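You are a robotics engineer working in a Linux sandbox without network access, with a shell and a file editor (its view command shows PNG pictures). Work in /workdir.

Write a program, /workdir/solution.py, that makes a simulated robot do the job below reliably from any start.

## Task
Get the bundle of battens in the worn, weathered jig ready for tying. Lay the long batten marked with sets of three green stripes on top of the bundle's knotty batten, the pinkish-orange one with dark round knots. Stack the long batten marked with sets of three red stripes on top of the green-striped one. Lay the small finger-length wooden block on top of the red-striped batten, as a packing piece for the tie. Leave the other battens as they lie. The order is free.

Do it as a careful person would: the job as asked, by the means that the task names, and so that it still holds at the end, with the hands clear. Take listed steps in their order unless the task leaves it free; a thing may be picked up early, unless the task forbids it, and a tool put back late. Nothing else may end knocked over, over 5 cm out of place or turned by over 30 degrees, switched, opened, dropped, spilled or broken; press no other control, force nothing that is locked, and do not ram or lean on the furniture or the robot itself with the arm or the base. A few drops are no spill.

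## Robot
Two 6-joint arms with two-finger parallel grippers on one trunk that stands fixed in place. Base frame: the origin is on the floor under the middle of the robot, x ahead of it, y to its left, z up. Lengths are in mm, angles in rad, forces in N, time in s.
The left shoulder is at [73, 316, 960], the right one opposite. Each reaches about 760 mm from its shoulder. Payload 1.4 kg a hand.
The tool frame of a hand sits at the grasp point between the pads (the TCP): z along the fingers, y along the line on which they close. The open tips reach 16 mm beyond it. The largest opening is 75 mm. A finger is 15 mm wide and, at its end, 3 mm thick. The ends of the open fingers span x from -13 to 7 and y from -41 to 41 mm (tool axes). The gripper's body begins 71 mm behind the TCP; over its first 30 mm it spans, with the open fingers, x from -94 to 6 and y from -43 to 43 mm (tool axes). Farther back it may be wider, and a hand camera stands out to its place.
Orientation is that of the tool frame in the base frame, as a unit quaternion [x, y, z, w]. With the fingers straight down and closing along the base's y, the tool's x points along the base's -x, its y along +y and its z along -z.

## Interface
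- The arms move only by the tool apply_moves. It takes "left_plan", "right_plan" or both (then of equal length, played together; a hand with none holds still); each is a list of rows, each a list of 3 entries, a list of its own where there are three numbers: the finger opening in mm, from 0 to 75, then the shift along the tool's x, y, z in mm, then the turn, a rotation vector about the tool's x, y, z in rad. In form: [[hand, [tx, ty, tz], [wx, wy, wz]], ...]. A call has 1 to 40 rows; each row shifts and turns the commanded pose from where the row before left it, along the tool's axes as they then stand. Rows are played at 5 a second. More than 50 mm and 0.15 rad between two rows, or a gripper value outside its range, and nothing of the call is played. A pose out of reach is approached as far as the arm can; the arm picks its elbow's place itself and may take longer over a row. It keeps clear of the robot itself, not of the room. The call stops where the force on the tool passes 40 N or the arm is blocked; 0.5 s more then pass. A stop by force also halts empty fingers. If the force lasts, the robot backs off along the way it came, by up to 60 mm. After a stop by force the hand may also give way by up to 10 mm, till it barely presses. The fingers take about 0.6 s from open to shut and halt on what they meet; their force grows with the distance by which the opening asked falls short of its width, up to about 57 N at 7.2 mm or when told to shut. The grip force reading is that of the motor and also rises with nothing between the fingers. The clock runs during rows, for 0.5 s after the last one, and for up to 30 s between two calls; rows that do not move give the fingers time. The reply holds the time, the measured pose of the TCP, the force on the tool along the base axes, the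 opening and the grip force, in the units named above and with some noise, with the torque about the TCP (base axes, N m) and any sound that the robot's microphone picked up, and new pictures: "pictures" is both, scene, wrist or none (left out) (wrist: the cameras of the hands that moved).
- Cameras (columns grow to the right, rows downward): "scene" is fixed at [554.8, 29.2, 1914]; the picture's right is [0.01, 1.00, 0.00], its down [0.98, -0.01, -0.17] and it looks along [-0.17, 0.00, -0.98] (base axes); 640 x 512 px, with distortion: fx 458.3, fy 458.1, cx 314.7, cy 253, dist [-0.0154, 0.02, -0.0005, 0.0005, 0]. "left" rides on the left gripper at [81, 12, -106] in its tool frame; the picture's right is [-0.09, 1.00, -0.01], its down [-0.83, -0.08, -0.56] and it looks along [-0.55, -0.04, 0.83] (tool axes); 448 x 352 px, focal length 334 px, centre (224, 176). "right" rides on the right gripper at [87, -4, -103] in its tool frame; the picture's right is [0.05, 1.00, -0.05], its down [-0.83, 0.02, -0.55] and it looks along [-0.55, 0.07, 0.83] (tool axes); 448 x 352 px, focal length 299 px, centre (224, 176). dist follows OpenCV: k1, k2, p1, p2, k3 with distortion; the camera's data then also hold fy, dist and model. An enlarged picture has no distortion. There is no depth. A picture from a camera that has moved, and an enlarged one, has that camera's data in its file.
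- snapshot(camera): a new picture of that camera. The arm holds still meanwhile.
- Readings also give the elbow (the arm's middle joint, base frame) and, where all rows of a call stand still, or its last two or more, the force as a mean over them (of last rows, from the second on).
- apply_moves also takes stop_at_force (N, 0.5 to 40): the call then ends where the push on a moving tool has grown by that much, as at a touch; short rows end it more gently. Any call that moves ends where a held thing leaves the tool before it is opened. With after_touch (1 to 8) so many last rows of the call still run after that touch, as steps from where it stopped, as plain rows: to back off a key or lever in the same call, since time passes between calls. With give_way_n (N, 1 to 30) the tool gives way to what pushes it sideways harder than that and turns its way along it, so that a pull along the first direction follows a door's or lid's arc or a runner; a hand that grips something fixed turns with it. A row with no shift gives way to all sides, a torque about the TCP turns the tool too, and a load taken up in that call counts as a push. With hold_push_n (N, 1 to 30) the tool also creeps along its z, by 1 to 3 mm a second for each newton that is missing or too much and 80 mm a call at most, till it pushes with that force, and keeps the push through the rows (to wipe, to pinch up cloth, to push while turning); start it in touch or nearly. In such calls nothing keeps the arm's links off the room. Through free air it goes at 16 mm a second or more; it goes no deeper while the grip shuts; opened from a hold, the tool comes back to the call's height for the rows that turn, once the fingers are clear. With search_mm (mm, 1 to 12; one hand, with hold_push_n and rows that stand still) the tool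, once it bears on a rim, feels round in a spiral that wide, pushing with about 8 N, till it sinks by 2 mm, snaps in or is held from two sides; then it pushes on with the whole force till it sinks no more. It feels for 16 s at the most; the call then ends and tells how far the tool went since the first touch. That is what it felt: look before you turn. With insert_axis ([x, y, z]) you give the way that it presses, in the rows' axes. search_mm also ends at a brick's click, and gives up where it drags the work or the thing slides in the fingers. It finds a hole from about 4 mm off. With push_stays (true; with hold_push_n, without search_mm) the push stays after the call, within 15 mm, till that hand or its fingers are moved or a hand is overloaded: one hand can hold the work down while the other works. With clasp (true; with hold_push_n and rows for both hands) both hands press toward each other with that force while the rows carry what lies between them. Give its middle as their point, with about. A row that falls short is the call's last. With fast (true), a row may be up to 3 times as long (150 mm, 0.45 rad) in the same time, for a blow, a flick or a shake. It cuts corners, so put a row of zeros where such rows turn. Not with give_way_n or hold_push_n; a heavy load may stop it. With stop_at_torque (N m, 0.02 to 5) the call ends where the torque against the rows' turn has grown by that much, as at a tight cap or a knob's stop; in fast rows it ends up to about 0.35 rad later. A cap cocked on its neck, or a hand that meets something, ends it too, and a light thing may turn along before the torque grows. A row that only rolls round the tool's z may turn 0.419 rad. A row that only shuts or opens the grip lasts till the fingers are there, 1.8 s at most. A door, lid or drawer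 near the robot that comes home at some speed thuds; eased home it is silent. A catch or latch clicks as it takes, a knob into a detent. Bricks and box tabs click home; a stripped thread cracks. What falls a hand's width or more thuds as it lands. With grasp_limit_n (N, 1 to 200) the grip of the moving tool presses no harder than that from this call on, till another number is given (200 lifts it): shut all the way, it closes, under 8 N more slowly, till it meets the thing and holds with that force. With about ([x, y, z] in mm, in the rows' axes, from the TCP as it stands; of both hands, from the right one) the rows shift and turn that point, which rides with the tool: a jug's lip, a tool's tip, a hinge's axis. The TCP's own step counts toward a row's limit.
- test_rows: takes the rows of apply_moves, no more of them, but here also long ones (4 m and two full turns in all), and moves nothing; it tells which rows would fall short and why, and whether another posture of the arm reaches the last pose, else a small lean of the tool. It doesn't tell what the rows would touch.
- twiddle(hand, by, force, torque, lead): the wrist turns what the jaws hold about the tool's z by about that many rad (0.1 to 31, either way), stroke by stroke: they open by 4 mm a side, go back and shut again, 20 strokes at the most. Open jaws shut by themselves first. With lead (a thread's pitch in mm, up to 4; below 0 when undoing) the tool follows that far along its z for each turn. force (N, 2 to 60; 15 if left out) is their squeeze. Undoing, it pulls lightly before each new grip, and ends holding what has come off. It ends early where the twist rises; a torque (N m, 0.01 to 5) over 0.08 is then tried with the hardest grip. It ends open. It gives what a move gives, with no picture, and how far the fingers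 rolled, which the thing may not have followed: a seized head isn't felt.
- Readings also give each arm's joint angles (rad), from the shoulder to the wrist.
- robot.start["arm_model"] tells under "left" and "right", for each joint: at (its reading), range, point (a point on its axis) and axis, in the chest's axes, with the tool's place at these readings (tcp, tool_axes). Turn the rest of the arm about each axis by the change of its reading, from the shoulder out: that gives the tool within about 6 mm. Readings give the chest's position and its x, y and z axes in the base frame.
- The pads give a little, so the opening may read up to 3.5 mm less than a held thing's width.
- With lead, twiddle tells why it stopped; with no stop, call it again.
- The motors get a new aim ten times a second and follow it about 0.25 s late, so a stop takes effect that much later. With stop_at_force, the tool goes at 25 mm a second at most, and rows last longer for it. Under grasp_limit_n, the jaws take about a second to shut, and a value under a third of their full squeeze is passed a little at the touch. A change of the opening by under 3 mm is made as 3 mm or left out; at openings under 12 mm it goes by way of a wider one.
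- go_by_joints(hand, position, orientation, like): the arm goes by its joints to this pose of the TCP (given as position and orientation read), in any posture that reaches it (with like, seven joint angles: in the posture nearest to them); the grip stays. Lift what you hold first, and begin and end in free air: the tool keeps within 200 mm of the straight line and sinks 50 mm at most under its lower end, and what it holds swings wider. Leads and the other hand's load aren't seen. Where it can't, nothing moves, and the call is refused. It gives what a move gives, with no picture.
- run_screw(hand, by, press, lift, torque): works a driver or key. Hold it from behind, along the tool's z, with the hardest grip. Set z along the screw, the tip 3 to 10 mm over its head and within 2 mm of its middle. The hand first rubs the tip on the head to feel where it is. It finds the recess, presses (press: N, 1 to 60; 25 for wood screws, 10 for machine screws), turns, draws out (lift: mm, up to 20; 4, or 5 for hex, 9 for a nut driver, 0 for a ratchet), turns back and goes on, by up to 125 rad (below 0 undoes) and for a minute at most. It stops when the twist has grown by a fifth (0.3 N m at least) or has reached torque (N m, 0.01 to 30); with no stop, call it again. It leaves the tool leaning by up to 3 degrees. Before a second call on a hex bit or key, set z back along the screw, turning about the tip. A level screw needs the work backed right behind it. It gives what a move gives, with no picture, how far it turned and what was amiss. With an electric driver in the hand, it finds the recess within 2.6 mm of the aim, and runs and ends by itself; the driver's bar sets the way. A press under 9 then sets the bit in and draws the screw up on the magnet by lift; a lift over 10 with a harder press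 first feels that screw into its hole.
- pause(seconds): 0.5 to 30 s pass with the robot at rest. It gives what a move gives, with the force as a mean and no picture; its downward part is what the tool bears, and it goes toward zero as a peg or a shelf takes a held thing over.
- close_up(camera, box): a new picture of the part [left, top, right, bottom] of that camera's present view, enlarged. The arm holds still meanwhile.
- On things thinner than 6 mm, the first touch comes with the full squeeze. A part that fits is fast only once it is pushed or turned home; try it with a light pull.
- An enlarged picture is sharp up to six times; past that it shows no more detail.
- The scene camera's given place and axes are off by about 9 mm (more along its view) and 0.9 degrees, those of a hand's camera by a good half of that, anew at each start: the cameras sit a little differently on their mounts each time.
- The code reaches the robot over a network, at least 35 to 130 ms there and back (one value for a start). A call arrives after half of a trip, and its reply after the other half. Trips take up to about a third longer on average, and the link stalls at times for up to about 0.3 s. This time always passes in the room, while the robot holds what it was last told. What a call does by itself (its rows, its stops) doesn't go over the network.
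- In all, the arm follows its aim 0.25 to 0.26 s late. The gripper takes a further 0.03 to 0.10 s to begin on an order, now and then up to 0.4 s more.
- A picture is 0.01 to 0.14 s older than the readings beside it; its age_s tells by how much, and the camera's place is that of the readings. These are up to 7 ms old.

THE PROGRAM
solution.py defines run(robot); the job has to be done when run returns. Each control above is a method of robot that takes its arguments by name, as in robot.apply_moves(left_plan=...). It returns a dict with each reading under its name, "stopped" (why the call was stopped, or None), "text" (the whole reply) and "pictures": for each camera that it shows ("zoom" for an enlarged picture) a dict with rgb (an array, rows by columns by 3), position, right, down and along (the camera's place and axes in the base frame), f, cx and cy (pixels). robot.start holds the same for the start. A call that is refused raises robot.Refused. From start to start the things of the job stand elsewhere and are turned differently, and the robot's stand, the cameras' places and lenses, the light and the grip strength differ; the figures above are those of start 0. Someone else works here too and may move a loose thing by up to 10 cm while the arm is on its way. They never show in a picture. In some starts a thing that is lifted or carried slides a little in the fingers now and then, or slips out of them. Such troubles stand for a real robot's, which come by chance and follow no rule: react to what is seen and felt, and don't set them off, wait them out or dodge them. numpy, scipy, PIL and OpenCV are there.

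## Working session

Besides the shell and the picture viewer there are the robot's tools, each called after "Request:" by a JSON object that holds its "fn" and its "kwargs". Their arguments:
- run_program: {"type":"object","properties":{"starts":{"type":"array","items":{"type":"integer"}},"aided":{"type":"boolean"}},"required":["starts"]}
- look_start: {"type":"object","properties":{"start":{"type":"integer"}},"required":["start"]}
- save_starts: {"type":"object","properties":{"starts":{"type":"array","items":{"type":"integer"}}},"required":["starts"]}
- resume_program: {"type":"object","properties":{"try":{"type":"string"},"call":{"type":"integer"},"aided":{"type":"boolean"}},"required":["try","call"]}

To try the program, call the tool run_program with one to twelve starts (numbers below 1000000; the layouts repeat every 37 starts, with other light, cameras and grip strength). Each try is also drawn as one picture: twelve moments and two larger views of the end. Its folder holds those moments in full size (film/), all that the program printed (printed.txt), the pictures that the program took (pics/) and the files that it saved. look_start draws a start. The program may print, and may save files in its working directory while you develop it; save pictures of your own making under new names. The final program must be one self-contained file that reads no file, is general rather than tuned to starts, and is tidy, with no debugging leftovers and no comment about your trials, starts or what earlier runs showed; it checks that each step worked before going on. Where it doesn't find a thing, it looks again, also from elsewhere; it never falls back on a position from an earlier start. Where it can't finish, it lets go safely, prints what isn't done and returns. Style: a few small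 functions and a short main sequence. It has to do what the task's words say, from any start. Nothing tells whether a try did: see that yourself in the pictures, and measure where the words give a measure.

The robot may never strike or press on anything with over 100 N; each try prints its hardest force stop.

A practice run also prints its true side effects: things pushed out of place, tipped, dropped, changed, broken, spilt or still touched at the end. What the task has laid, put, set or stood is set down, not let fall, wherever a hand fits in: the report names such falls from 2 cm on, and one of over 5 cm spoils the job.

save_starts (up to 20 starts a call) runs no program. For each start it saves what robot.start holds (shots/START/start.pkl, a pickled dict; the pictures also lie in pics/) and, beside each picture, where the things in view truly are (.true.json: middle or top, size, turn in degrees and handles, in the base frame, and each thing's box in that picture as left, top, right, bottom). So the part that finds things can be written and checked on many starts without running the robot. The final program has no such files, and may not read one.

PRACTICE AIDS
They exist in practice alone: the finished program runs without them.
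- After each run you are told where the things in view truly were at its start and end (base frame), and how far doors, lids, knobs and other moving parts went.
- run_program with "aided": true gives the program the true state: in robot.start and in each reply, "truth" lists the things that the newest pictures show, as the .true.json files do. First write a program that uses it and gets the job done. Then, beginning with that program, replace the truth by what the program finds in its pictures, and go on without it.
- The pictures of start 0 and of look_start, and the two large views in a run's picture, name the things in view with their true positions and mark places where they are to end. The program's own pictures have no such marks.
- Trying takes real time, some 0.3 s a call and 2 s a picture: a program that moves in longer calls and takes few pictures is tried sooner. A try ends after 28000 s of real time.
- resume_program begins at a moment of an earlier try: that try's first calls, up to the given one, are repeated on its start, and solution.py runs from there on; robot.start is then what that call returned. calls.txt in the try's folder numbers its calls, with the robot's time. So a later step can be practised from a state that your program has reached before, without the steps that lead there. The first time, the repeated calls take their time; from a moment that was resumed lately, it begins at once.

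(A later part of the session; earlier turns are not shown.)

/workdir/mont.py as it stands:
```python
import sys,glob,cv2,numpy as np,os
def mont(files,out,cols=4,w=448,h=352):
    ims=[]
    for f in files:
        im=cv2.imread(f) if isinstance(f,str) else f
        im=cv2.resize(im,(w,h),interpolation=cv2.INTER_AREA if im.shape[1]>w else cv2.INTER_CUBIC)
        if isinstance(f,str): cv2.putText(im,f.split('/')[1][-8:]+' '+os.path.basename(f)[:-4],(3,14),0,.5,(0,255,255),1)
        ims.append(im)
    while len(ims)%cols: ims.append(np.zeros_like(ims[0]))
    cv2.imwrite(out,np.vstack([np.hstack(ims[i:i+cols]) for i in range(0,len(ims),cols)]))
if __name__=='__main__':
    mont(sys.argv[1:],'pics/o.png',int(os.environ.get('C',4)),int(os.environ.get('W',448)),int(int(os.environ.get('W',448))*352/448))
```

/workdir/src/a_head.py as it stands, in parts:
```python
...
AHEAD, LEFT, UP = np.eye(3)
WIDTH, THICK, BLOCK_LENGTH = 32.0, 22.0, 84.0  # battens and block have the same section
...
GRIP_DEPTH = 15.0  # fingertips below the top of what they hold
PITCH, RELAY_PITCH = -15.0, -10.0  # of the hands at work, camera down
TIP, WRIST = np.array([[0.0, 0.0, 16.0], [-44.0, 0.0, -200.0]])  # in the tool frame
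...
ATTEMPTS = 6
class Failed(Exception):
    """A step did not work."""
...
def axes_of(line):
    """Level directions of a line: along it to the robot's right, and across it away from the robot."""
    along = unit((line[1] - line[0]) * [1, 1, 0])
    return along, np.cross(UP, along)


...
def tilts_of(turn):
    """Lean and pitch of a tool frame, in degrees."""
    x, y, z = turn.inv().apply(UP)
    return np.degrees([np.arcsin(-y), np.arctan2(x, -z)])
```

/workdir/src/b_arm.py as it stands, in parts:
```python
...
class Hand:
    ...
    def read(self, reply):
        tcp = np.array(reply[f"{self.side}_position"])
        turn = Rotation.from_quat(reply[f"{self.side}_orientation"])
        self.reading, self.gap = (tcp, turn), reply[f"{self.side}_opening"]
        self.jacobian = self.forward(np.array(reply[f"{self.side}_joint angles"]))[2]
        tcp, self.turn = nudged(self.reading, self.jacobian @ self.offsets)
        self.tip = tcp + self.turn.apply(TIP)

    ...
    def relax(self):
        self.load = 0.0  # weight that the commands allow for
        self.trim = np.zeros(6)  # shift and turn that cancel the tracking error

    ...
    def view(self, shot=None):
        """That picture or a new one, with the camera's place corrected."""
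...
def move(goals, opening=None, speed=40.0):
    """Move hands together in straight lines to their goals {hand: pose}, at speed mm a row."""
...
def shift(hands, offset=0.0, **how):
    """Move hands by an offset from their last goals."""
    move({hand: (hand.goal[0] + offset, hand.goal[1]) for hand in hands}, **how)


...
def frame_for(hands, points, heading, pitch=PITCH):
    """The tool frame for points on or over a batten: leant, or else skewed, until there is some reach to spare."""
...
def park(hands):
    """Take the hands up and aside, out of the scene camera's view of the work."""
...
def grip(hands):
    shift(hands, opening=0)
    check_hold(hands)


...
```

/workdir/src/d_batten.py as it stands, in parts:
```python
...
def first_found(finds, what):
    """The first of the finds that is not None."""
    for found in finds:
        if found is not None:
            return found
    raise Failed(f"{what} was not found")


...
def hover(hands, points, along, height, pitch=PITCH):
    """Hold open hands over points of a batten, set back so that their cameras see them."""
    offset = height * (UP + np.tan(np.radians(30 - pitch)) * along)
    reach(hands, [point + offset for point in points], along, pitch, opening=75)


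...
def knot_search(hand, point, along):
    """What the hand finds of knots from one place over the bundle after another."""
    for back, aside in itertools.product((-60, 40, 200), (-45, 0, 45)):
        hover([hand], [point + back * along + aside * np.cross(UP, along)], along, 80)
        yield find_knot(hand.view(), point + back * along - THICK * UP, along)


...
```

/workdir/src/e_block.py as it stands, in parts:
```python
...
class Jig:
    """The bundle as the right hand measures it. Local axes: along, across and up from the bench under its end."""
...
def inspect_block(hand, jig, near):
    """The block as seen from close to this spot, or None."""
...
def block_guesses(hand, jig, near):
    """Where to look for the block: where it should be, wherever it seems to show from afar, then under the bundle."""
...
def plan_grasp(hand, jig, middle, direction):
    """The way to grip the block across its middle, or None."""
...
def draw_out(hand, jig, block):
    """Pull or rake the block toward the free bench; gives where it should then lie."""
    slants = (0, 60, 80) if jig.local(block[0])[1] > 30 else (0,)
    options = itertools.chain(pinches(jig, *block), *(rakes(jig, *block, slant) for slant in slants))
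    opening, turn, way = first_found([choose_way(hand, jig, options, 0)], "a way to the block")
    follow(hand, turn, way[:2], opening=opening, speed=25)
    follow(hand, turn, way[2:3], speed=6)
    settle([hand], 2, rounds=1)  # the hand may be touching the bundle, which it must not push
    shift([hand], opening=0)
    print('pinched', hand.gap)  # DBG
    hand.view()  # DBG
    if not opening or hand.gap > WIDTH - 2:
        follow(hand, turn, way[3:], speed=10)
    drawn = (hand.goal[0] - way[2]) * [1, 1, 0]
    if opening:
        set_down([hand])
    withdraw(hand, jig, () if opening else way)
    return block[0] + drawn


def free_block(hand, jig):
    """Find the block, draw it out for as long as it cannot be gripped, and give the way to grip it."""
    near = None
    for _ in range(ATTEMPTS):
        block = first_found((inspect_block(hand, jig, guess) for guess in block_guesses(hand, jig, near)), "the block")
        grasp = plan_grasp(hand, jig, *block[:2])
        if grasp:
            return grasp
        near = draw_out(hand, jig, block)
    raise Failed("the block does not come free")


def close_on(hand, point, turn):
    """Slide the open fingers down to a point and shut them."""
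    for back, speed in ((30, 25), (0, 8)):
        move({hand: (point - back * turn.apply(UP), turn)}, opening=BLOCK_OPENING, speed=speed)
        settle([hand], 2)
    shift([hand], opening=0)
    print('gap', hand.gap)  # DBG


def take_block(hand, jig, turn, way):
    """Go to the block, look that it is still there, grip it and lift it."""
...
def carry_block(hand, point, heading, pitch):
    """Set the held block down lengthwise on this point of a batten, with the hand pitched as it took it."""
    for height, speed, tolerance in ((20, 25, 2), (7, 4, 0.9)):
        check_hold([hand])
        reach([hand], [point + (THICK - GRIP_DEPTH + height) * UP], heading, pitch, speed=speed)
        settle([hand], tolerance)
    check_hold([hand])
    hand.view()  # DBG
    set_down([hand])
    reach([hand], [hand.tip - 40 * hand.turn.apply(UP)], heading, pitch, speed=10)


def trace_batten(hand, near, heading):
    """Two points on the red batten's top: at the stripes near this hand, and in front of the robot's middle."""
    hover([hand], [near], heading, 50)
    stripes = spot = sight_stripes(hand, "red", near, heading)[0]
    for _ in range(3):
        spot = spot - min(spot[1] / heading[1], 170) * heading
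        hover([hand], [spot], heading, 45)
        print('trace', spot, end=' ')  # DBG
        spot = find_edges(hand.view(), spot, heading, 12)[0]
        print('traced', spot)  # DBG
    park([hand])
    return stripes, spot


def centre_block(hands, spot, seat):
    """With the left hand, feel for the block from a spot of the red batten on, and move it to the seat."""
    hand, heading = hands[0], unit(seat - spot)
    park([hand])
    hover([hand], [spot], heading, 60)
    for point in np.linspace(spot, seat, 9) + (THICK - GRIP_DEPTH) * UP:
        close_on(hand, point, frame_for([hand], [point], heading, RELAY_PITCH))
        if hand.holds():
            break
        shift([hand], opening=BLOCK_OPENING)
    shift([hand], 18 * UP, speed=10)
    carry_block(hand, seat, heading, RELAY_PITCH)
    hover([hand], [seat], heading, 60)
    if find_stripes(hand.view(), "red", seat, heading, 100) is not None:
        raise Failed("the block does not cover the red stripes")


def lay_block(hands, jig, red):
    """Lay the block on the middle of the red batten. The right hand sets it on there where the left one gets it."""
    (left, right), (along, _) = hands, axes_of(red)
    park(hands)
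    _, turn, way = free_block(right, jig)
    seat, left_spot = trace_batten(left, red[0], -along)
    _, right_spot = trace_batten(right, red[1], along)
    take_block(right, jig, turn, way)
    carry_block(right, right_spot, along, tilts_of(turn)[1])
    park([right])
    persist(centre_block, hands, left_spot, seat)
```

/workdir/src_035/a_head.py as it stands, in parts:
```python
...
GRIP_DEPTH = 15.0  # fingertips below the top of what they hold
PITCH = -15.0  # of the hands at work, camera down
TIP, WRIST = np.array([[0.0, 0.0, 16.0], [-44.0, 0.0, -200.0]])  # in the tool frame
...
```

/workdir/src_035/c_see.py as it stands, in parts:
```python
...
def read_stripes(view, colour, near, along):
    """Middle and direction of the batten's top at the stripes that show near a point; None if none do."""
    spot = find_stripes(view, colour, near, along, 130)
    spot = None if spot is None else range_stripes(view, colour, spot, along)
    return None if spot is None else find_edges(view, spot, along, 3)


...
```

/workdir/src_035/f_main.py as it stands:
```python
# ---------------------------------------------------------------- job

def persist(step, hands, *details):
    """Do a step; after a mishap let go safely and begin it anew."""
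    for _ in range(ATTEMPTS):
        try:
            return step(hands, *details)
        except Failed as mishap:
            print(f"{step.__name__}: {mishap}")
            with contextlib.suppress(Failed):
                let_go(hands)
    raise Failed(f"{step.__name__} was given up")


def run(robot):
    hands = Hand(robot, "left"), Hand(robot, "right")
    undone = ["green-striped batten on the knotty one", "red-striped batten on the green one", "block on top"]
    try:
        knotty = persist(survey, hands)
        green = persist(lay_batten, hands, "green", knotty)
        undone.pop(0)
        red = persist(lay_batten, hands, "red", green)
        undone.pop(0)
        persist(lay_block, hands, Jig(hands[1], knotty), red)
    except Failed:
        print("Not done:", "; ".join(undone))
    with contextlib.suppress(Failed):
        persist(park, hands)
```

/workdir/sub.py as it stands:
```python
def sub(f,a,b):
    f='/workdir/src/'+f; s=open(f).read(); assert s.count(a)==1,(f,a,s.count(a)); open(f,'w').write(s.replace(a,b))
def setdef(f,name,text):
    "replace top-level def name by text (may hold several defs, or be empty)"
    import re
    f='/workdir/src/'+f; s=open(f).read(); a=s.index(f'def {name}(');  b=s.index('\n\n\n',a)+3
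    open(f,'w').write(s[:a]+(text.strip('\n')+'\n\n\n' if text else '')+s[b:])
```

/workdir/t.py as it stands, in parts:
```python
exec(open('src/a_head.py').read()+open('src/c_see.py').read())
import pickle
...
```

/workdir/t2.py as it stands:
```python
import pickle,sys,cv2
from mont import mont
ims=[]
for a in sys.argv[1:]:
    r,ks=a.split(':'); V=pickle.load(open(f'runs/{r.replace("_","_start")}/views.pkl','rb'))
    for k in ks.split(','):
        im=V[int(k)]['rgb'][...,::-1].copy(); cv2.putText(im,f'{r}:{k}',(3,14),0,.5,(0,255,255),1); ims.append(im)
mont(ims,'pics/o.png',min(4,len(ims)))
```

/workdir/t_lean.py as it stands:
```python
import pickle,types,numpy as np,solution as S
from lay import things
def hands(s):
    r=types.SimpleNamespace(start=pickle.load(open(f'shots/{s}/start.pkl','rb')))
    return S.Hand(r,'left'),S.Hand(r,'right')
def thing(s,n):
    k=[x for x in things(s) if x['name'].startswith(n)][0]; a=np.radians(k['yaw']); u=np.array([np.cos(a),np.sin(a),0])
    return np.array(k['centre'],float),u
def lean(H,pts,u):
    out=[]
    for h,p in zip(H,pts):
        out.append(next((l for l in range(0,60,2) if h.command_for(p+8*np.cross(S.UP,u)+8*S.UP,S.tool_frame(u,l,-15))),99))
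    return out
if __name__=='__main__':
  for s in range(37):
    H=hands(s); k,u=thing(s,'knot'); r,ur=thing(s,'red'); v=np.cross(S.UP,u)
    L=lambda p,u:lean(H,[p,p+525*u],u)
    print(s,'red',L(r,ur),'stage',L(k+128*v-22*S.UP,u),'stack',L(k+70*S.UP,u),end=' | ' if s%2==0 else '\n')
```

```bash
cd /workdir && cat > ed.py <<'EOF'
from sub import *
sub('a_head.py','PITCH, RELAY_PITCH = -15.0, -10.0  #','PITCH = -15.0  #')
sub('d_batten.py','(-60, 40, 200)','(-60, 40, 110)')
setdef('e_block.py','free_block','')
setdef('e_block.py','centre_block','')
setdef('e_block.py','trace_batten','''
def find_seat(hand, near, heading):
    """The middle of the red stripes near this point, as seen from above; None if they are covered."""
    for height in (50, 80):
        hover([hand], [near], heading, height)
        found = read_stripes(hand.view(), "red", near, heading)
        if found:
            print('seat', hand.side, found[0] - near)  # DBG
            return found[0]
    return None
''')
setdef('e_block.py','lay_block','''
def lay_block(hands, jig, red):
    """Draw the block out until it can be gripped, and lay it on the nearest red stripes until it covers them."""
    hand, seat, along, near = hands[1], red[1], axes_of(red)[0], None
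    park(hands)
    for _ in range(2 * ATTEMPTS):
        seat = find_seat(hand, seat, along)
        if seat is None:
            return
        block = first_found((inspect_block(hand, jig, guess) for guess in block_guesses(hand, jig, near)), "the block")
        grasp = plan_grasp(hand, jig, *block[:2])
        near = None if grasp else draw_out(hand, jig, block)
        if grasp:
            _, turn, way = grasp
            take_block(hand, jig, turn, way)
            carry_block(hand, seat, along, tilts_of(turn)[1])
    raise Failed("the block does not lie on the red-striped batten")


@contextlib.contextmanager
def past_post(hand, line):
    """Take the left hand round the jig's tall post to the right end of a line, and back afterwards. Gives its pitch."""
    along, across = axes_of(line)
    pitch = np.interp(line[1] @ LEFT, [-150, -40], [-35, -17])  # the farther it reaches over, the flatter it lies
    detour = line + np.outer([120, -40], along) + 60 * across
    stops = np.array([line[0], *detour, line[1]]) + 45 * UP
    route = [{hand: (stop, frame_for([hand], [stop], -along, pitch))} for stop in stops]
    for goal in route:
        move(goal, opening=0)
    try:
        yield pitch
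    finally:
        move(route.pop(), speed=10)
        for goal in reversed(route):
            move(goal, opening=0, speed=25)


def sight_handover(hands, red):
    """Where the left hand finds the stripes that the right hand will lay the block on; None if it cannot get there."""
    park(hands)
    with contextlib.suppress(Failed), past_post(hands[0], red):
        return find_seat(hands[0], red[1], -axes_of(red)[0])
    return None


def centre_block(hands, red, handover):
    """With the left hand, move the block on to the stripes in the middle of the red batten."""
    hand, heading = hands[0], -axes_of(red)[0]
    park(hands)
    seat = find_seat(hand, red[0], heading)
    if seat is None:
        return
    with past_post(hand, np.array([seat, handover])) as pitch:
        point = handover + (THICK - GRIP_DEPTH) * UP
        close_on(hand, point, frame_for([hand], [point], heading, pitch))
    carry_block(hand, seat, heading, pitch)
    if find_seat(hand, seat, heading) is not None:
        raise Failed("the block does not cover the stripes")
''')
sub('f_main.py','''        persist(lay_block, hands, Jig(hands[1], knotty), red)
''','''        handover = persist(sight_handover, hands, red)
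        persist(lay_block, hands, Jig(hands[1], knotty), red)
        if handover is not None:
            persist(centre_block, hands, red, handover)
''')
sub('e_block.py','''    shift([hand], opening=0)
    print('gap', hand.gap)  # DBG''','''    hand.view()  # DBG
    grip([hand])
    print('gap', hand.gap)  # DBG''')
sub('e_block.py','Slide the open fingers down to a point and shut them.','Slide the open fingers down beside the block and grip it.')
EOF
python ed.py && ./build.sh
```

```text
957 solution.py
```

Request:
{"fn": "run_program", "kwargs": {"starts": [67,69,66]}}

```text
start 67: the program ran to its end; ended at 294 s after 206 calls; force stops 0; side effects: none; picture: runs/037_start67/film.png
truly, at the start (base frame, mm): green-marked batten middle [484.0, 408.0, 882.0], turned -90.0 degrees; knotty batten middle [415.0, 395.0, 860.0], turned -90.0 degrees; red-marked batten middle [544.0, 399.0, 838.0], turned -90.0 degrees; short batten end middle [421.0, -376.0, 778.0], turned -154.0 degrees; wooden batten middle [415.0, 399.0, 838.0], turned -90.0 degrees; wooden batten middle [448.0, 398.0, 860.0], turned -90.0 degrees; wooden batten middle [448.0, 395.0, 838.0], turned -90.0 degrees; wooden batten middle [481.0, 409.0, 860.0], turned -90.0 degrees; wooden batten middle [481.0, 391.0, 838.0], turned -90.0 degrees
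truly, at the end (base frame, mm): green-marked batten middle [416.0, 408.0, 882.0], turned -91.0 degrees; knotty batten middle [415.0, 395.0, 860.0], turned -90.0 degrees; red-marked batten middle [413.0, 404.0, 904.0], turned -91.0 degrees; short batten end middle [415.0, 409.0, 926.0], turned -84.0 degrees; wooden batten middle [415.0, 399.0, 838.0], turned -90.0 degrees; wooden batten middle [448.0, 398.0, 860.0], turned -90.0 degrees; wooden batten middle [448.0, 395.0, 838.0], turned -90.0 degrees; wooden batten middle [481.0, 409.0, 860.0], turned -90.0 degrees; wooden batten middle [481.0, 391.0, 838.0], turned -90.0 degrees

start 69: the program ran to its end; ended at 333 s after 227 calls; force stops 0; side effects: none; picture: runs/037_start69/film.png
truly, at the start (base frame, mm): green-marked batten middle [418.0, 493.0, 894.0], turned -84.0 degrees; knotty batten middle [352.0, 473.0, 872.0], turned -85.0 degrees; red-marked batten middle [479.0, 491.0, 850.0], turned -84.0 degrees; short batten end middle [494.0, -320.0, 790.0], turned -60.0 degrees; wooden batten middle [351.0, 477.0, 850.0], turned -85.0 degrees; wooden batten middle [384.0, 480.0, 872.0], turned -85.0 degrees; wooden batten middle [384.0, 477.0, 850.0], turned -85.0 degrees; wooden batten middle [415.0, 494.0, 872.0], turned -85.0 degrees; wooden batten middle [417.0, 476.0, 850.0], turned -85.0 degrees
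truly, at the end (base frame, mm): green-marked batten middle [351.0, 489.0, 894.0], turned -85.0 degrees; knotty batten middle [352.0, 473.0, 872.0], turned -85.0 degrees; red-marked batten middle [351.0, 488.0, 916.0], turned -85.0 degrees; short batten end middle [349.0, 497.0, 938.0], turned 101.0 degrees; wooden batten middle [351.0, 477.0, 850.0], turned -85.0 degrees; wooden batten middle [384.0, 480.0, 872.0], turned -85.0 degrees; wooden batten middle [384.0, 477.0, 850.0], turned -85.0 degrees; wooden batten middle [416.0, 494.0, 872.0], turned -85.0 degrees; wooden batten middle [417.0, 476.0, 850.0], turned -85.0 degrees

start 66: the program ran to its end; ended at 327 s after 229 calls; force stops 0; side effects: none; picture: runs/037_start66/film.png
truly, at the start (base frame, mm): green-marked batten middle [503.0, 357.0, 890.0], turned -92.0 degrees; knotty batten middle [434.0, 347.0, 868.0], turned -93.0 degrees; red-marked batten middle [563.0, 346.0, 846.0], turned -92.0 degrees; short batten end middle [504.0, -332.0, 786.0], turned -129.0 degrees; wooden batten middle [434.0, 351.0, 846.0], turned -93.0 degrees; wooden batten middle [467.0, 349.0, 868.0], turned -93.0 degrees; wooden batten middle [500.0, 359.0, 868.0], turned -93.0 degrees; wooden batten middle [500.0, 340.0, 846.0], turned -93.0 degrees
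truly, at the end (base frame, mm): green-marked batten middle [435.0, 360.0, 890.0], turned -93.0 degrees; knotty batten middle [434.0, 347.0, 868.0], turned -93.0 degrees; red-marked batten middle [435.0, 358.0, 912.0], turned -93.0 degrees; short batten end middle [435.0, 365.0, 934.0], turned 92.0 degrees; wooden batten middle [434.0, 351.0, 846.0], turned -93.0 degrees; wooden batten middle [467.0, 349.0, 868.0], turned -93.0 degrees; wooden batten middle [467.0, 346.0, 846.0], turned -93.0 degrees; wooden batten middle [500.0, 359.0, 868.0], turned -93.0 degrees; wooden batten middle [500.0, 340.0, 846.0], turned -93.0 degrees
```

```bash
cd /workdir && for s in 67 66; do echo == $s; awk '/sight_handover/{f=1} /lay_block/{f=0} /centre_block/{f=1} f' runs/037_start$s/log.txt | grep -v -E 'park' | sed 's/<[a-z_]* |/ |/; s/ t\[.*\] ln/ ln/' | tr -s ' ' | cut -c1-130; done; python t2.py 037_67:-2,-3,-4,-5 037_66:-2,-3,-4,-5
```

```text
== 67
 mv past_post<__enter__ | l [408. 413. 960.] e[-1. 2.5 0.7] r[ 0.7 -0.1 0.4] ln6 g0.0
 mv past_post<__enter__ | l [468. 293. 960.] e[1. 0.2 3.5] r[ 0.2 -0.7 0.1] ln2 g0.0
 mv past_post<__enter__ | l [466. -80. 960.] e[ 3.3 -1.6 4.6] r[-0.7 -0.6 -0.1] ln10 g0.0
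 mv past_post<__enter__ | l [ 406. -120. 960.] e[ 1.9 1.2 -6.1] r[ 0.6 0.8 -0.1] ln6 g0.0
 mv reach<hover | l [406. -70. 965.] e[ 2.8 -0.2 -1.9] r[-0.1 0.6 0.2] ln12 g74.8
view 48 left
seat left [-7.1 -4.5 10. ]
 mv past_post<__exit__ | l [ 406. -120. 960.] e[-0.4 1.2 1.9] r[ 0.6 -0.2 -0.1] ln6 g74.8
 mv past_post<__exit__ | l [466. -80. 960.] e[-0.3 0.1 4.9] r[-0. -0.3 0.4] ln10 g0.0
 mv past_post<__exit__ | l [468. 293. 960.] e[-1.4 -0.7 2.1] r[ 0.3 -0.2 0.1] ln2 g0.0
 mv past_post<__exit__ | l [408. 413. 960.] e[ 0.4 -0.4 -2.5] r[0.1 0.5 0.1] ln6 g0.0
 mv reach<hover | l [408. 463. 965.] e[-0.5 0.2 2.8] r[ 0.2 -0. 0.6] ln4 g75.0
view 57 left
seat left [-0.4 -7.4 -2.5]
 mv past_post<__enter__ | l [408. 406. 957.] e[0.4 3.2 4.8] r[ 0.8 -0.4 0.3] ln4 g0.0
 mv past_post<__enter__ | l [466. 285. 957.] e[-1.9 0.5 3.7] r[ 0.3 -0.1 0.3] ln2 g0.0
 mv past_post<__enter__ | l [459. -85. 970.] e[ 0.7 -0.4 5.6] r[-0.3 -0.3 -0.1] ln12 g0.0
 mv past_post<__enter__ | l [ 399. -124. 970.] e[2.9 0.6 4.5] r[-0.4 -0.7 0.1] ln6 g0.0
 mv close_on<centre_block | l [ 399. -109. 958.] e[ 2.4 -1.1 4.6] r[-0.2 -0.8 0.1] ln0 g57.8
 mv shift<settle | l [ 399. -109. 958.] e[-0.8 0.4 -4.7] r[0.5 0.4 0. ] ln0 g57.8
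 mv shift<settle | l [ 399. -109. 958.] e[0.1 0.1 0.1] r[ 0.1 0. -0. ] ln0 g57.8
 mv close_on<centre_block | l [ 399. -124. 932.] e[2. 2.4 7. ] r[-0.5 -0.2 -0.1] ln0 g57.8
 mv shift<settle | l [ 399. -124. 932.] e[-0.9 0.6 -0.3] r[-0.2 0.1 -0.1] ln0 g57.8
view 58 left
 mv shift<grip | l [ 399. -124. 932.] e[ 0.1 -0.5 -0.8] r[-0.1 0.1 0.2] ln0 g31.1
gap 31.1
 mv past_post<__exit__ | l [ 399. -124. 970.] e[ -0.2 -0.9 -17. ] r[0.9 1.8 0.2] ln6 g31.1
 mv past_post<__exit__ | l [459. -85. 970.] e[ -4.6 -2.4 -10.5] r[0.8 1.5 0.1] ln12 g31.1
 mv past_post<__exit__ | l [466. 285. 957.] e[-4.6 -2.4 -3.1] r[0.7 0.2 0.2] ln2 g31.1
 mv past_post<__exit__ | l [408. 406. 957.] e[-0.1 -2.1 -7.7] r[ 0.1 0.6 -0.1] ln4 g31.1
 mv reach<carry_block | l [408. 406. 939.] e[-2.5 -1.7 -4.6] r[-0.2 0.1 -0. ] ln0 g31.1
 mv shift<settle | l [408. 406. 939.] e[-0.1 -1. -0.1] r[ 0. -0.1 -0.1] ln0 g31.1
 mv reach<carry_block | l [408. 406. 926.] e[ 0.2 -0.3 2.3] r[-0.1 -0.1 0. ] ln0 g31.1
 mv shift<settle | l [408. 406. 926.] e[ 0.2 -0.7 0.5] r[ 0. -0.1 -0.1] ln0 g31.1
view 59 left
 mv shift<set_down | l [408. 406. 919.] e[0.8 0. 5.9] r[ 0.5 -0.2 0.2] ln0 g31.1
 mv shift<set_down | l [408. 406. 919.] e[-0.1 -0. 6.7] r[0.3 0.1 0.3] ln0 g45.1
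 mv reach<carry_block | l [406. 426. 960.] e[-0.8 -0.4 -5.1] r[ 0.1 1.1 -0.3] ln4 g45.1
 mv reach<hover | l [408. 456. 962.] e[-1. 0.4 2.5] r[-0.2 -0.3 0.5] ln2 g75.0
view 60 left
 mv reach<hover | l [408. 486. 992.] e[ 1.1 0.9 -3.9] r[0.2 1. 0.2] ln10 g75.0
view 61 left
== 66
 mv past_post<__enter__ | l [446. 370. 963.] e[-1.5 1. -0.7] r[ 0.6 -0.2 0.2] ln12 g0.0
 mv past_post<__enter__ | l [498. 246. 963.] e[-2.8 -2.5 1.5] r[-0.1 -0.3 0. ] ln8 g0.0
 mv past_post<__enter__ | l [ 474. -130. 967.] e[4.4 0.6 4.4] r[-0.6 -0.4 -0.2] ln18 g0.0
 mv past_post<__enter__ | l [ 411. -166. 967.] e[ 4.2 1.6 -3.1] r[-0.3 -0.2 -0.4] ln12 g0.0
 mv reach<hover | l [ 415. -116. 972.] e[ 2. 0.5 -7.1] r[0.3 0.4 0.1] ln24 g74.6
view 50 left
seat left [ 6.6 -1.1 -0.6]
 mv past_post<__exit__ | l [ 411. -166. 967.] e[ 0.6 -0.1 -4.5] r[ 0.6 -0.4 -0.1] ln12 g74.6
 mv past_post<__exit__ | l [ 474. -130. 967.] e[ 0.4 1.4 -9.9] r[1.1 0.6 0.1] ln18 g0.0
 mv past_post<__exit__ | l [498. 246. 963.] e[ 0.2 0.9 -1.6] r[ 0.6 -0.1 0.4] ln8 g0.0
 mv past_post<__exit__ | l [446. 370. 963.] e[ 2.6 1.5 -3.1] r[ 0.5 0.1 -0. ] ln12 g0.0
 mv reach<hover | l [449. 420. 968.] e[0.5 0.9 3.4] r[ 0.3 -0.3 0.4] ln8 g74.6
view 59 left
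seat left [ 0.4 -8.2 0.6]
 mv past_post<__enter__ | l [447. 361. 964.] e[ 1. 0.5 -4.1] r[ 0.6 0.6 -0.2] ln10 g0.0
 mv past_post<__enter__ | l [500. 238. 964.] e[-2.3 -0.7 1.8] r[-0.1 -0.2 -0.1] ln8 g0.0
 mv past_post<__enter__ | l [ 480. -130. 966.] e[ 1.5 -0.9 -1.6] r[-0.2 -0.3 -0.5] ln20 g0.0
 mv past_post<__enter__ | l [ 418. -167. 966.] e[ 2.4 -2.1 -0.5] r[-0.2 -0.3 -0.1] ln14 g0.0
 mv close_on<centre_block | l [ 416. -150. 952.] e[ 2.8 -3.4 -2.2] r[ 0.2 -0.8 0.1] ln8 g58.0
 mv shift<settle | l [ 416. -150. 952.] e[ 0.9 -0.2 -7.1] r[0.6 0.2 0.2] ln8 g58.0
 mv shift<settle | l [ 416. -150. 952.] e[-0.2 0.9 -6.4] r[ 0.6 0.9 -0.1] ln8 g58.0
 mv shift<settle | l [ 416. -150. 952.] e[-1.1 0.6 -1.2] r[ 0.1 0.2 -0.1] ln8 g58.0
 mv close_on<centre_block | l [ 418. -167. 928.] e[-1.6 4.7 9.6] r[-0.6 -0. -0.3] ln8 g58.0
 mv shift<settle | l [ 418. -167. 928.] e[ 0.3 -1.1 7.6] r[-1. -0.6 -0.2] ln8 g58.0
 mv shift<settle | l [ 418. -167. 928.] e[ 1. -1. -2.6] r[0.2 0.2 0.3] ln8 g58.0
view 60 left
 mv shift<grip | l [ 418. -167. 928.] e[ 1.3 -1.5 -2.7] r[-0. 0. 0.] ln8 g31.2
gap 31.2
 mv past_post<__exit__ | l [ 418. -167. 966.] e[ 0.4 -1. -17. ] r[1.3 1.3 0.3] ln14 g31.2
 mv past_post<__exit__ | l [ 480. -130. 966.] e[ -3.4 -1.7 -16.2] r[1.2 1.4 0.5] ln20 g31.2
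 mv past_post<__exit__ | l [500. 238. 964.] e[-2.3 -2. -2.6] r[0.7 0.1 0.3] ln8 g31.2
 mv past_post<__exit__ | l [447. 361. 964.] e[ 1.9 -1.2 -5.8] r[0.8 0.7 0. ] ln10 g31.2
 mv reach<carry_block | l [447. 361. 946.] e[ 0.4 -0.8 1.1] r[ 0.4 -0.1 0.3] ln8 g31.2
 mv reach<carry_block | l [447. 361. 933.] e[-1.1 -2. -0.4] r[ 0.1 -0.1 0.4] ln4 g30.9
 mv shift<settle | l [447. 361. 933.] e[-0. -1. -0.2] r[0. 0.1 0.2] ln4 g30.9
view 61 left
 mv shift<set_down | l [447. 361. 926.] e[ 0.4 -0.5 0. ] r[ 0.1 -0. 0.2] ln4 g30.9
 mv shift<set_down | l [447. 361. 926.] e[ 0.3 -0.7 -0.7] r[ 0.1 0. -0.2] ln4 g45.0
 mv reach<carry_block | l [444. 384. 958.] e[ 1.9 -0.8 -4.3] r[ 0.4 0.6 -0.1] ln12 g45.0
 mv reach<hover | l [450. 411. 969.] e[-0.4 -1.9 -6.1] r[-0.3 0.6 0.2] ln8 g74.9
view 62 left
 mv reach<hover | l [452. 441. 999.] e[-0.4 -2.7 -5. ] r[ 0.3 1. -0.5] ln14 g74.9
view 63 left
```

View /workdir/pics/o.png

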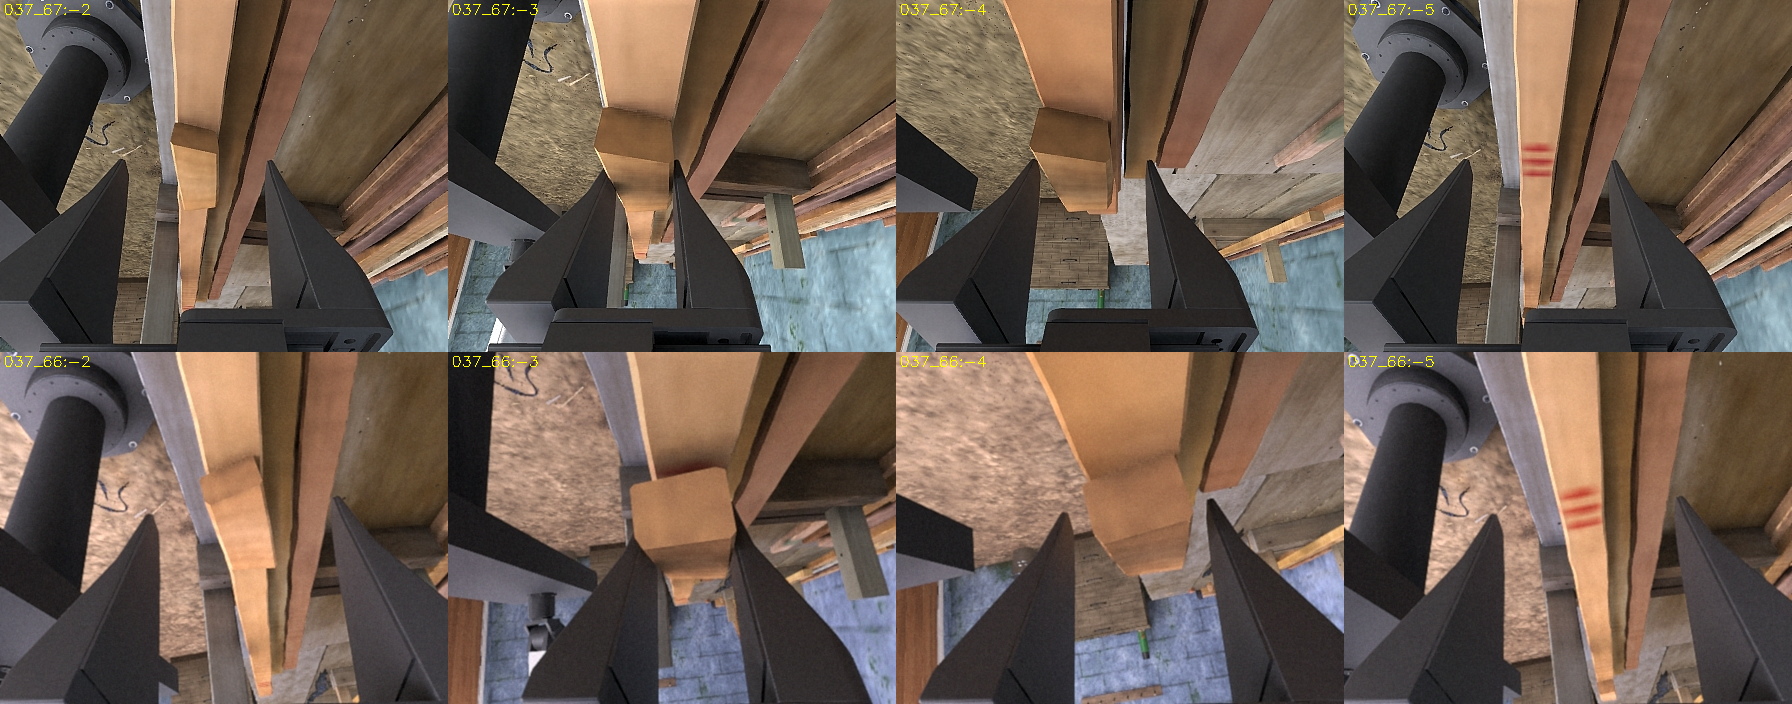

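```bash
cd /workdir && cat > ed.py <<'EOF'
from sub import *
sub('e_block.py','''    """Set the held block down lengthwise on this point of a batten, with the hand pitched as it took it."""''','''    """Set the held block down along a batten: the fingertips at this point, the hand pitched as it took it."""''')
sub('e_block.py','[point + (THICK - GRIP_DEPTH + height) * UP]','[point + height * UP]')
sub('e_block.py','carry_block(hand, seat, along, tilts_of(turn)[1])','carry_block(hand, seat + (THICK - GRIP_DEPTH) * UP, along, tilts_of(turn)[1])')
sub('e_block.py','point = handover + (THICK - GRIP_DEPTH) * UP','point = handover + THICK / 2 * UP')
sub('e_block.py','carry_block(hand, seat, heading, pitch)','carry_block(hand, seat + (THICK / 2 - 2) * UP, heading, pitch)')
sub('e_block.py','''    grip([hand])
''','''    grip([hand])
    hand.relax()
''')
EOF
python ed.py && ./build.sh; cat > tm6.py <<'EOF'
import glob,re,os,numpy as np,solution as S
from t_lean import thing,hands
seen={}
for d in sorted(glob.glob('runs/0*_start*')):
    s=int(d.split('start')[1]); f=d+'/log.txt'
    if not os.path.exists(f) or int(d[5:8])<14: continue
    t=open(f).read(); L=s%37
    b,bu=thing(L,'short'); k,ku=thing(L,'knot'); r,_=thing(L,'red'); v=np.cross(S.UP,ku)
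    m=re.findall(r'^block \[\s*(\S+)\s+(\S+?)\s*\] \S+ (\d+)',t,re.M); m=[x for x in m if int(x[2])>60]
    rr=re.search(r'^error red \[\s*(\S+)',t,re.M); gg=re.search(r'^error green \[\s*(\S+)',t,re.M)
    o=seen.setdefault(s,[0,0,0,0])
    if m: o[0]=max(o[0],round(np.hypot(float(m[0][0])-((b-k)@ku-657),float(m[0][1])-(b-k)@v)))
    if rr: o[1]=max(o[1],round(abs(float(rr[1])-(r-k)@v)))
    if gg: o[2]=max(o[2],round(abs(float(gg[1])-67)))
    for x in re.findall(r'^relook \[\s*(\S+)\s+(\S+)',t,re.M): o[3]=max(o[3],round(np.hypot(float(x[0]),float(x[1]))))
print(len(seen),{s:o for s,o in seen.items() if max(o)>12})
EOF
python tm6.py
```

```text
958 solution.py
50 {18: [38, 3, 2, 6], 26: [8, 2, 1, 19], 35: [94, 2, 2, 3], 44: [15, 0, 0, 4], 48: [13, 1, 2, 3], 62: [14, 1, 1, 6], 73: [13, 2, 2, 14]}
```

Request:
{"fn": "run_program", "kwargs": {"starts": [42,116,153,88,105,72,55]}}

```text
start 42: the program ran to its end; ended at 614 s after 336 calls; force stops 0; side effects: none; picture: runs/038_start42/film.png
truly, at the start (base frame, mm): green-marked batten middle [546.0, 392.0, 883.0], turned -90.0 degrees; knotty batten middle [478.0, 379.0, 861.0], turned -91.0 degrees; red-marked batten middle [606.0, 383.0, 839.0], turned -90.0 degrees; short batten end middle [545.0, -254.0, 779.0], turned 24.0 degrees; wooden batten middle [478.0, 383.0, 839.0], turned -91.0 degrees; wooden batten middle [511.0, 382.0, 861.0], turned -91.0 degrees; wooden batten middle [511.0, 379.0, 839.0], turned -91.0 degrees; wooden batten middle [543.0, 393.0, 861.0], turned -91.0 degrees; wooden batten middle [543.0, 375.0, 839.0], turned -91.0 degrees
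truly, at the end (base frame, mm): green-marked batten middle [481.0, 392.0, 883.0], turned -91.0 degrees; knotty batten middle [478.0, 379.0, 861.0], turned -91.0 degrees; red-marked batten middle [482.0, 391.0, 905.0], turned -91.0 degrees; short batten end middle [487.0, 391.0, 927.0], turned 94.0 degrees; wooden batten middle [478.0, 383.0, 839.0], turned -91.0 degrees; wooden batten middle [511.0, 382.0, 861.0], turned -91.0 degrees; wooden batten middle [511.0, 379.0, 839.0], turned -91.0 degrees; wooden batten middle [544.0, 394.0, 861.0], turned -90.0 degrees; wooden batten middle [545.0, 375.0, 839.0], turned -90.0 degrees

start 116: the program ran to its end; ended at 1083 s after 511 calls; force stops 0; side effects: end on the floor; end was dropped, not set down; picture: runs/038_start116/film.png
truly, at the start (base frame, mm): green-marked batten middle [546.0, 392.0, 886.0], turned -90.0 degrees; knotty batten middle [478.0, 379.0, 864.0], turned -91.0 degrees; red-marked batten middle [606.0, 383.0, 842.0], turned -90.0 degrees; short batten end middle [545.0, -254.0, 782.0], turned 24.0 degrees; wooden batten middle [478.0, 383.0, 842.0], turned -91.0 degrees; wooden batten middle [511.0, 382.0, 864.0], turned -91.0 degrees; wooden batten middle [511.0, 379.0, 842.0], turned -91.0 degrees; wooden batten middle [543.0, 393.0, 864.0], turned -91.0 degrees; wooden batten middle [543.0, 375.0, 842.0], turned -91.0 degrees
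truly, at the end (base frame, mm): green-marked batten middle [480.0, 394.0, 886.0], turned -91.0 degrees; knotty batten middle [478.0, 379.0, 864.0], turned -91.0 degrees; red-marked batten middle [481.0, 393.0, 908.0], turned -91.0 degrees; short batten end middle [146.0, 568.0, 12.0], turned 1.0 degrees; wooden batten middle [478.0, 383.0, 842.0], turned -91.0 degrees; wooden batten middle [511.0, 382.0, 864.0], turned -91.0 degrees; wooden batten middle [511.0, 379.0, 842.0], turned -91.0 degrees; wooden batten middle [543.0, 393.0, 864.0], turned -91.0 degrees; wooden batten middle [543.0, 375.0, 842.0], turned -91.0 degrees

start 153: the program ran to its end; ended at 512 s after 287 calls; force stops 0; side effects: none; picture: runs/038_start153/film.png
truly, at the start (base frame, mm): green-marked batten middle [546.0, 392.0, 882.0], turned -90.0 degrees; knotty batten middle [478.0, 379.0, 860.0], turned -91.0 degrees; red-marked batten middle [606.0, 383.0, 838.0], turned -90.0 degrees; short batten end middle [545.0, -254.0, 778.0], turned 24.0 degrees; wooden batten middle [478.0, 383.0, 838.0], turned -91.0 degrees; wooden batten middle [511.0, 382.0, 860.0], turned -91.0 degrees; wooden batten middle [511.0, 379.0, 838.0], turned -91.0 degrees; wooden batten middle [543.0, 393.0, 860.0], turned -91.0 degrees; wooden batten middle [543.0, 375.0, 838.0], turned -91.0 degrees
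truly, at the end (base frame, mm): green-marked batten middle [479.0, 394.0, 882.0], turned -91.0 degrees; knotty batten middle [478.0, 379.0, 860.0], turned -91.0 degrees; red-marked batten middle [478.0, 391.0, 904.0], turned -91.0 degrees; short batten end middle [470.0, -134.0, 926.0], turned 89.0 degrees; wooden batten middle [478.0, 383.0, 838.0], turned -91.0 degrees; wooden batten middle [510.0, 382.0, 860.0], turned -91.0 degrees; wooden batten middle [510.0, 379.0, 838.0], turned -91.0 degrees; wooden batten middle [543.0, 393.0, 860.0], turned -91.0 degrees; wooden batten middle [543.0, 375.0, 838.0], turned -91.0 degrees

start 88: the program ran to its end; ended at 343 s after 214 calls; force stops 0; side effects: none; picture: runs/038_start88/film.png
truly, at the start (base frame, mm): green-marked batten middle [505.0, 460.0, 883.0], turned -89.0 degrees; knotty batten middle [436.0, 446.0, 861.0], turned -90.0 degrees; red-marked batten middle [585.0, 493.0, 839.0], turned -87.0 degrees; short batten end middle [486.0, -172.0, 779.0], turned 53.0 degrees; wooden batten middle [436.0, 450.0, 839.0], turned -90.0 degrees; wooden batten middle [469.0, 450.0, 861.0], turned -90.0 degrees; wooden batten middle [469.0, 447.0, 839.0], turned -90.0 degrees; wooden batten middle [502.0, 461.0, 861.0], turned -90.0 degrees; wooden batten middle [502.0, 443.0, 839.0], turned -90.0 degrees
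truly, at the end (base frame, mm): green-marked batten middle [439.0, 461.0, 883.0], turned -90.0 degrees; knotty batten middle [436.0, 446.0, 861.0], turned -90.0 degrees; red-marked batten middle [439.0, 463.0, 905.0], turned -90.0 degrees; short batten end middle [454.0, -157.0, 779.0], turned 66.0 degrees; wooden batten middle [436.0, 450.0, 839.0], turned -90.0 degrees; wooden batten middle [469.0, 450.0, 861.0], turned -90.0 degrees; wooden batten middle [469.0, 447.0, 839.0], turned -90.0 degrees; wooden batten middle [507.0, 462.0, 861.0], turned -89.0 degrees; wooden batten middle [508.0, 444.0, 839.0], turned -89.0 degrees

start 105: the program ran to its end; ended at 986 s after 559 calls; force stops 0; side effects: none; picture: runs/038_start105/film.png
truly, at the start (base frame, mm): green-marked batten middle [471.0, 453.0, 889.0], turned -85.0 degrees; knotty batten middle [404.0, 434.0, 867.0], turned -85.0 degrees; red-marked batten middle [569.0, 537.0, 845.0], turned -82.0 degrees; short batten end middle [533.0, -157.0, 785.0], turned -49.0 degrees; wooden batten middle [404.0, 438.0, 845.0], turned -85.0 degrees; wooden batten middle [437.0, 440.0, 867.0], turned -85.0 degrees; wooden batten middle [468.0, 454.0, 867.0], turned -85.0 degrees; wooden batten middle [470.0, 436.0, 845.0], turned -85.0 degrees
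truly, at the end (base frame, mm): green-marked batten middle [404.0, 446.0, 889.0], turned -86.0 degrees; knotty batten middle [404.0, 434.0, 867.0], turned -85.0 degrees; red-marked batten middle [405.0, 446.0, 911.0], turned -86.0 degrees; short batten end middle [508.0, -140.0, 785.0], turned -56.0 degrees; wooden batten middle [404.0, 438.0, 845.0], turned -85.0 degrees; wooden batten middle [436.0, 440.0, 867.0], turned -85.0 degrees; wooden batten middle [437.0, 437.0, 845.0], turned -85.0 degrees; wooden batten middle [467.0, 454.0, 867.0], turned -85.0 degrees; wooden batten middle [470.0, 436.0, 845.0], turned -85.0 degrees

start 72: the program ran to its end; ended at 330 s after 222 calls; force stops 0; side effects: none; picture: runs/038_start72/film.png
truly, at the start (base frame, mm): green-marked batten middle [565.0, 368.0, 887.0], turned -96.0 degrees; knotty batten middle [495.0, 362.0, 865.0], turned -97.0 degrees; red-marked batten middle [697.0, 378.0, 843.0], turned -101.0 degrees; short batten end middle [418.0, -215.0, 783.0], turned 42.0 degrees; wooden batten middle [496.0, 366.0, 843.0], turned -97.0 degrees; wooden batten middle [528.0, 362.0, 865.0], turned -97.0 degrees; wooden batten middle [528.0, 359.0, 843.0], turned -97.0 degrees; wooden batten middle [562.0, 370.0, 865.0], turned -97.0 degrees; wooden batten middle [560.0, 351.0, 843.0], turned -97.0 degrees
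truly, at the end (base frame, mm): green-marked batten middle [499.0, 376.0, 887.0], turned -97.0 degrees; knotty batten middle [495.0, 362.0, 865.0], turned -97.0 degrees; red-marked batten middle [498.0, 374.0, 909.0], turned -97.0 degrees; short batten end middle [434.0, -237.0, 783.0], turned 61.0 degrees; wooden batten middle [496.0, 366.0, 843.0], turned -97.0 degrees; wooden batten middle [528.0, 362.0, 865.0], turned -97.0 degrees; wooden batten middle [528.0, 359.0, 843.0], turned -97.0 degrees; wooden batten middle [562.0, 370.0, 865.0], turned -97.0 degrees

start 55: the program ran to its end; ended at 511 s after 296 calls; force stops 0; side effects: none; picture: runs/038_start55/film.png
truly, at the start (base frame, mm): green-marked batten middle [539.0, 417.0, 878.0], turned -90.0 degrees; knotty batten middle [471.0, 404.0, 856.0], turned -91.0 degrees; red-marked batten middle [630.0, 445.0, 834.0], turned -90.0 degrees; short batten end middle [426.0, -171.0, 774.0], turned -130.0 degrees; wooden batten middle [471.0, 408.0, 834.0], turned -91.0 degrees; wooden batten middle [503.0, 407.0, 856.0], turned -91.0 degrees; wooden batten middle [503.0, 404.0, 834.0], turned -91.0 degrees; wooden batten middle [536.0, 418.0, 856.0], turned -91.0 degrees; wooden batten middle [536.0, 400.0, 834.0], turned -91.0 degrees
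truly, at the end (base frame, mm): green-marked batten middle [470.0, 417.0, 878.0], turned -91.0 degrees; knotty batten middle [471.0, 404.0, 856.0], turned -91.0 degrees; red-marked batten middle [470.0, 417.0, 900.0], turned -91.0 degrees; short batten end middle [460.0, -99.0, 922.0], turned -92.0 degrees; wooden batten middle [471.0, 408.0, 834.0], turned -91.0 degrees; wooden batten middle [503.0, 407.0, 856.0], turned -91.0 degrees; wooden batten middle [503.0, 404.0, 834.0], turned -91.0 degrees; wooden batten middle [536.0, 418.0, 856.0], turned -91.0 degrees; wooden batten middle [536.0, 400.0, 834.0], turned -91.0 degrees
```

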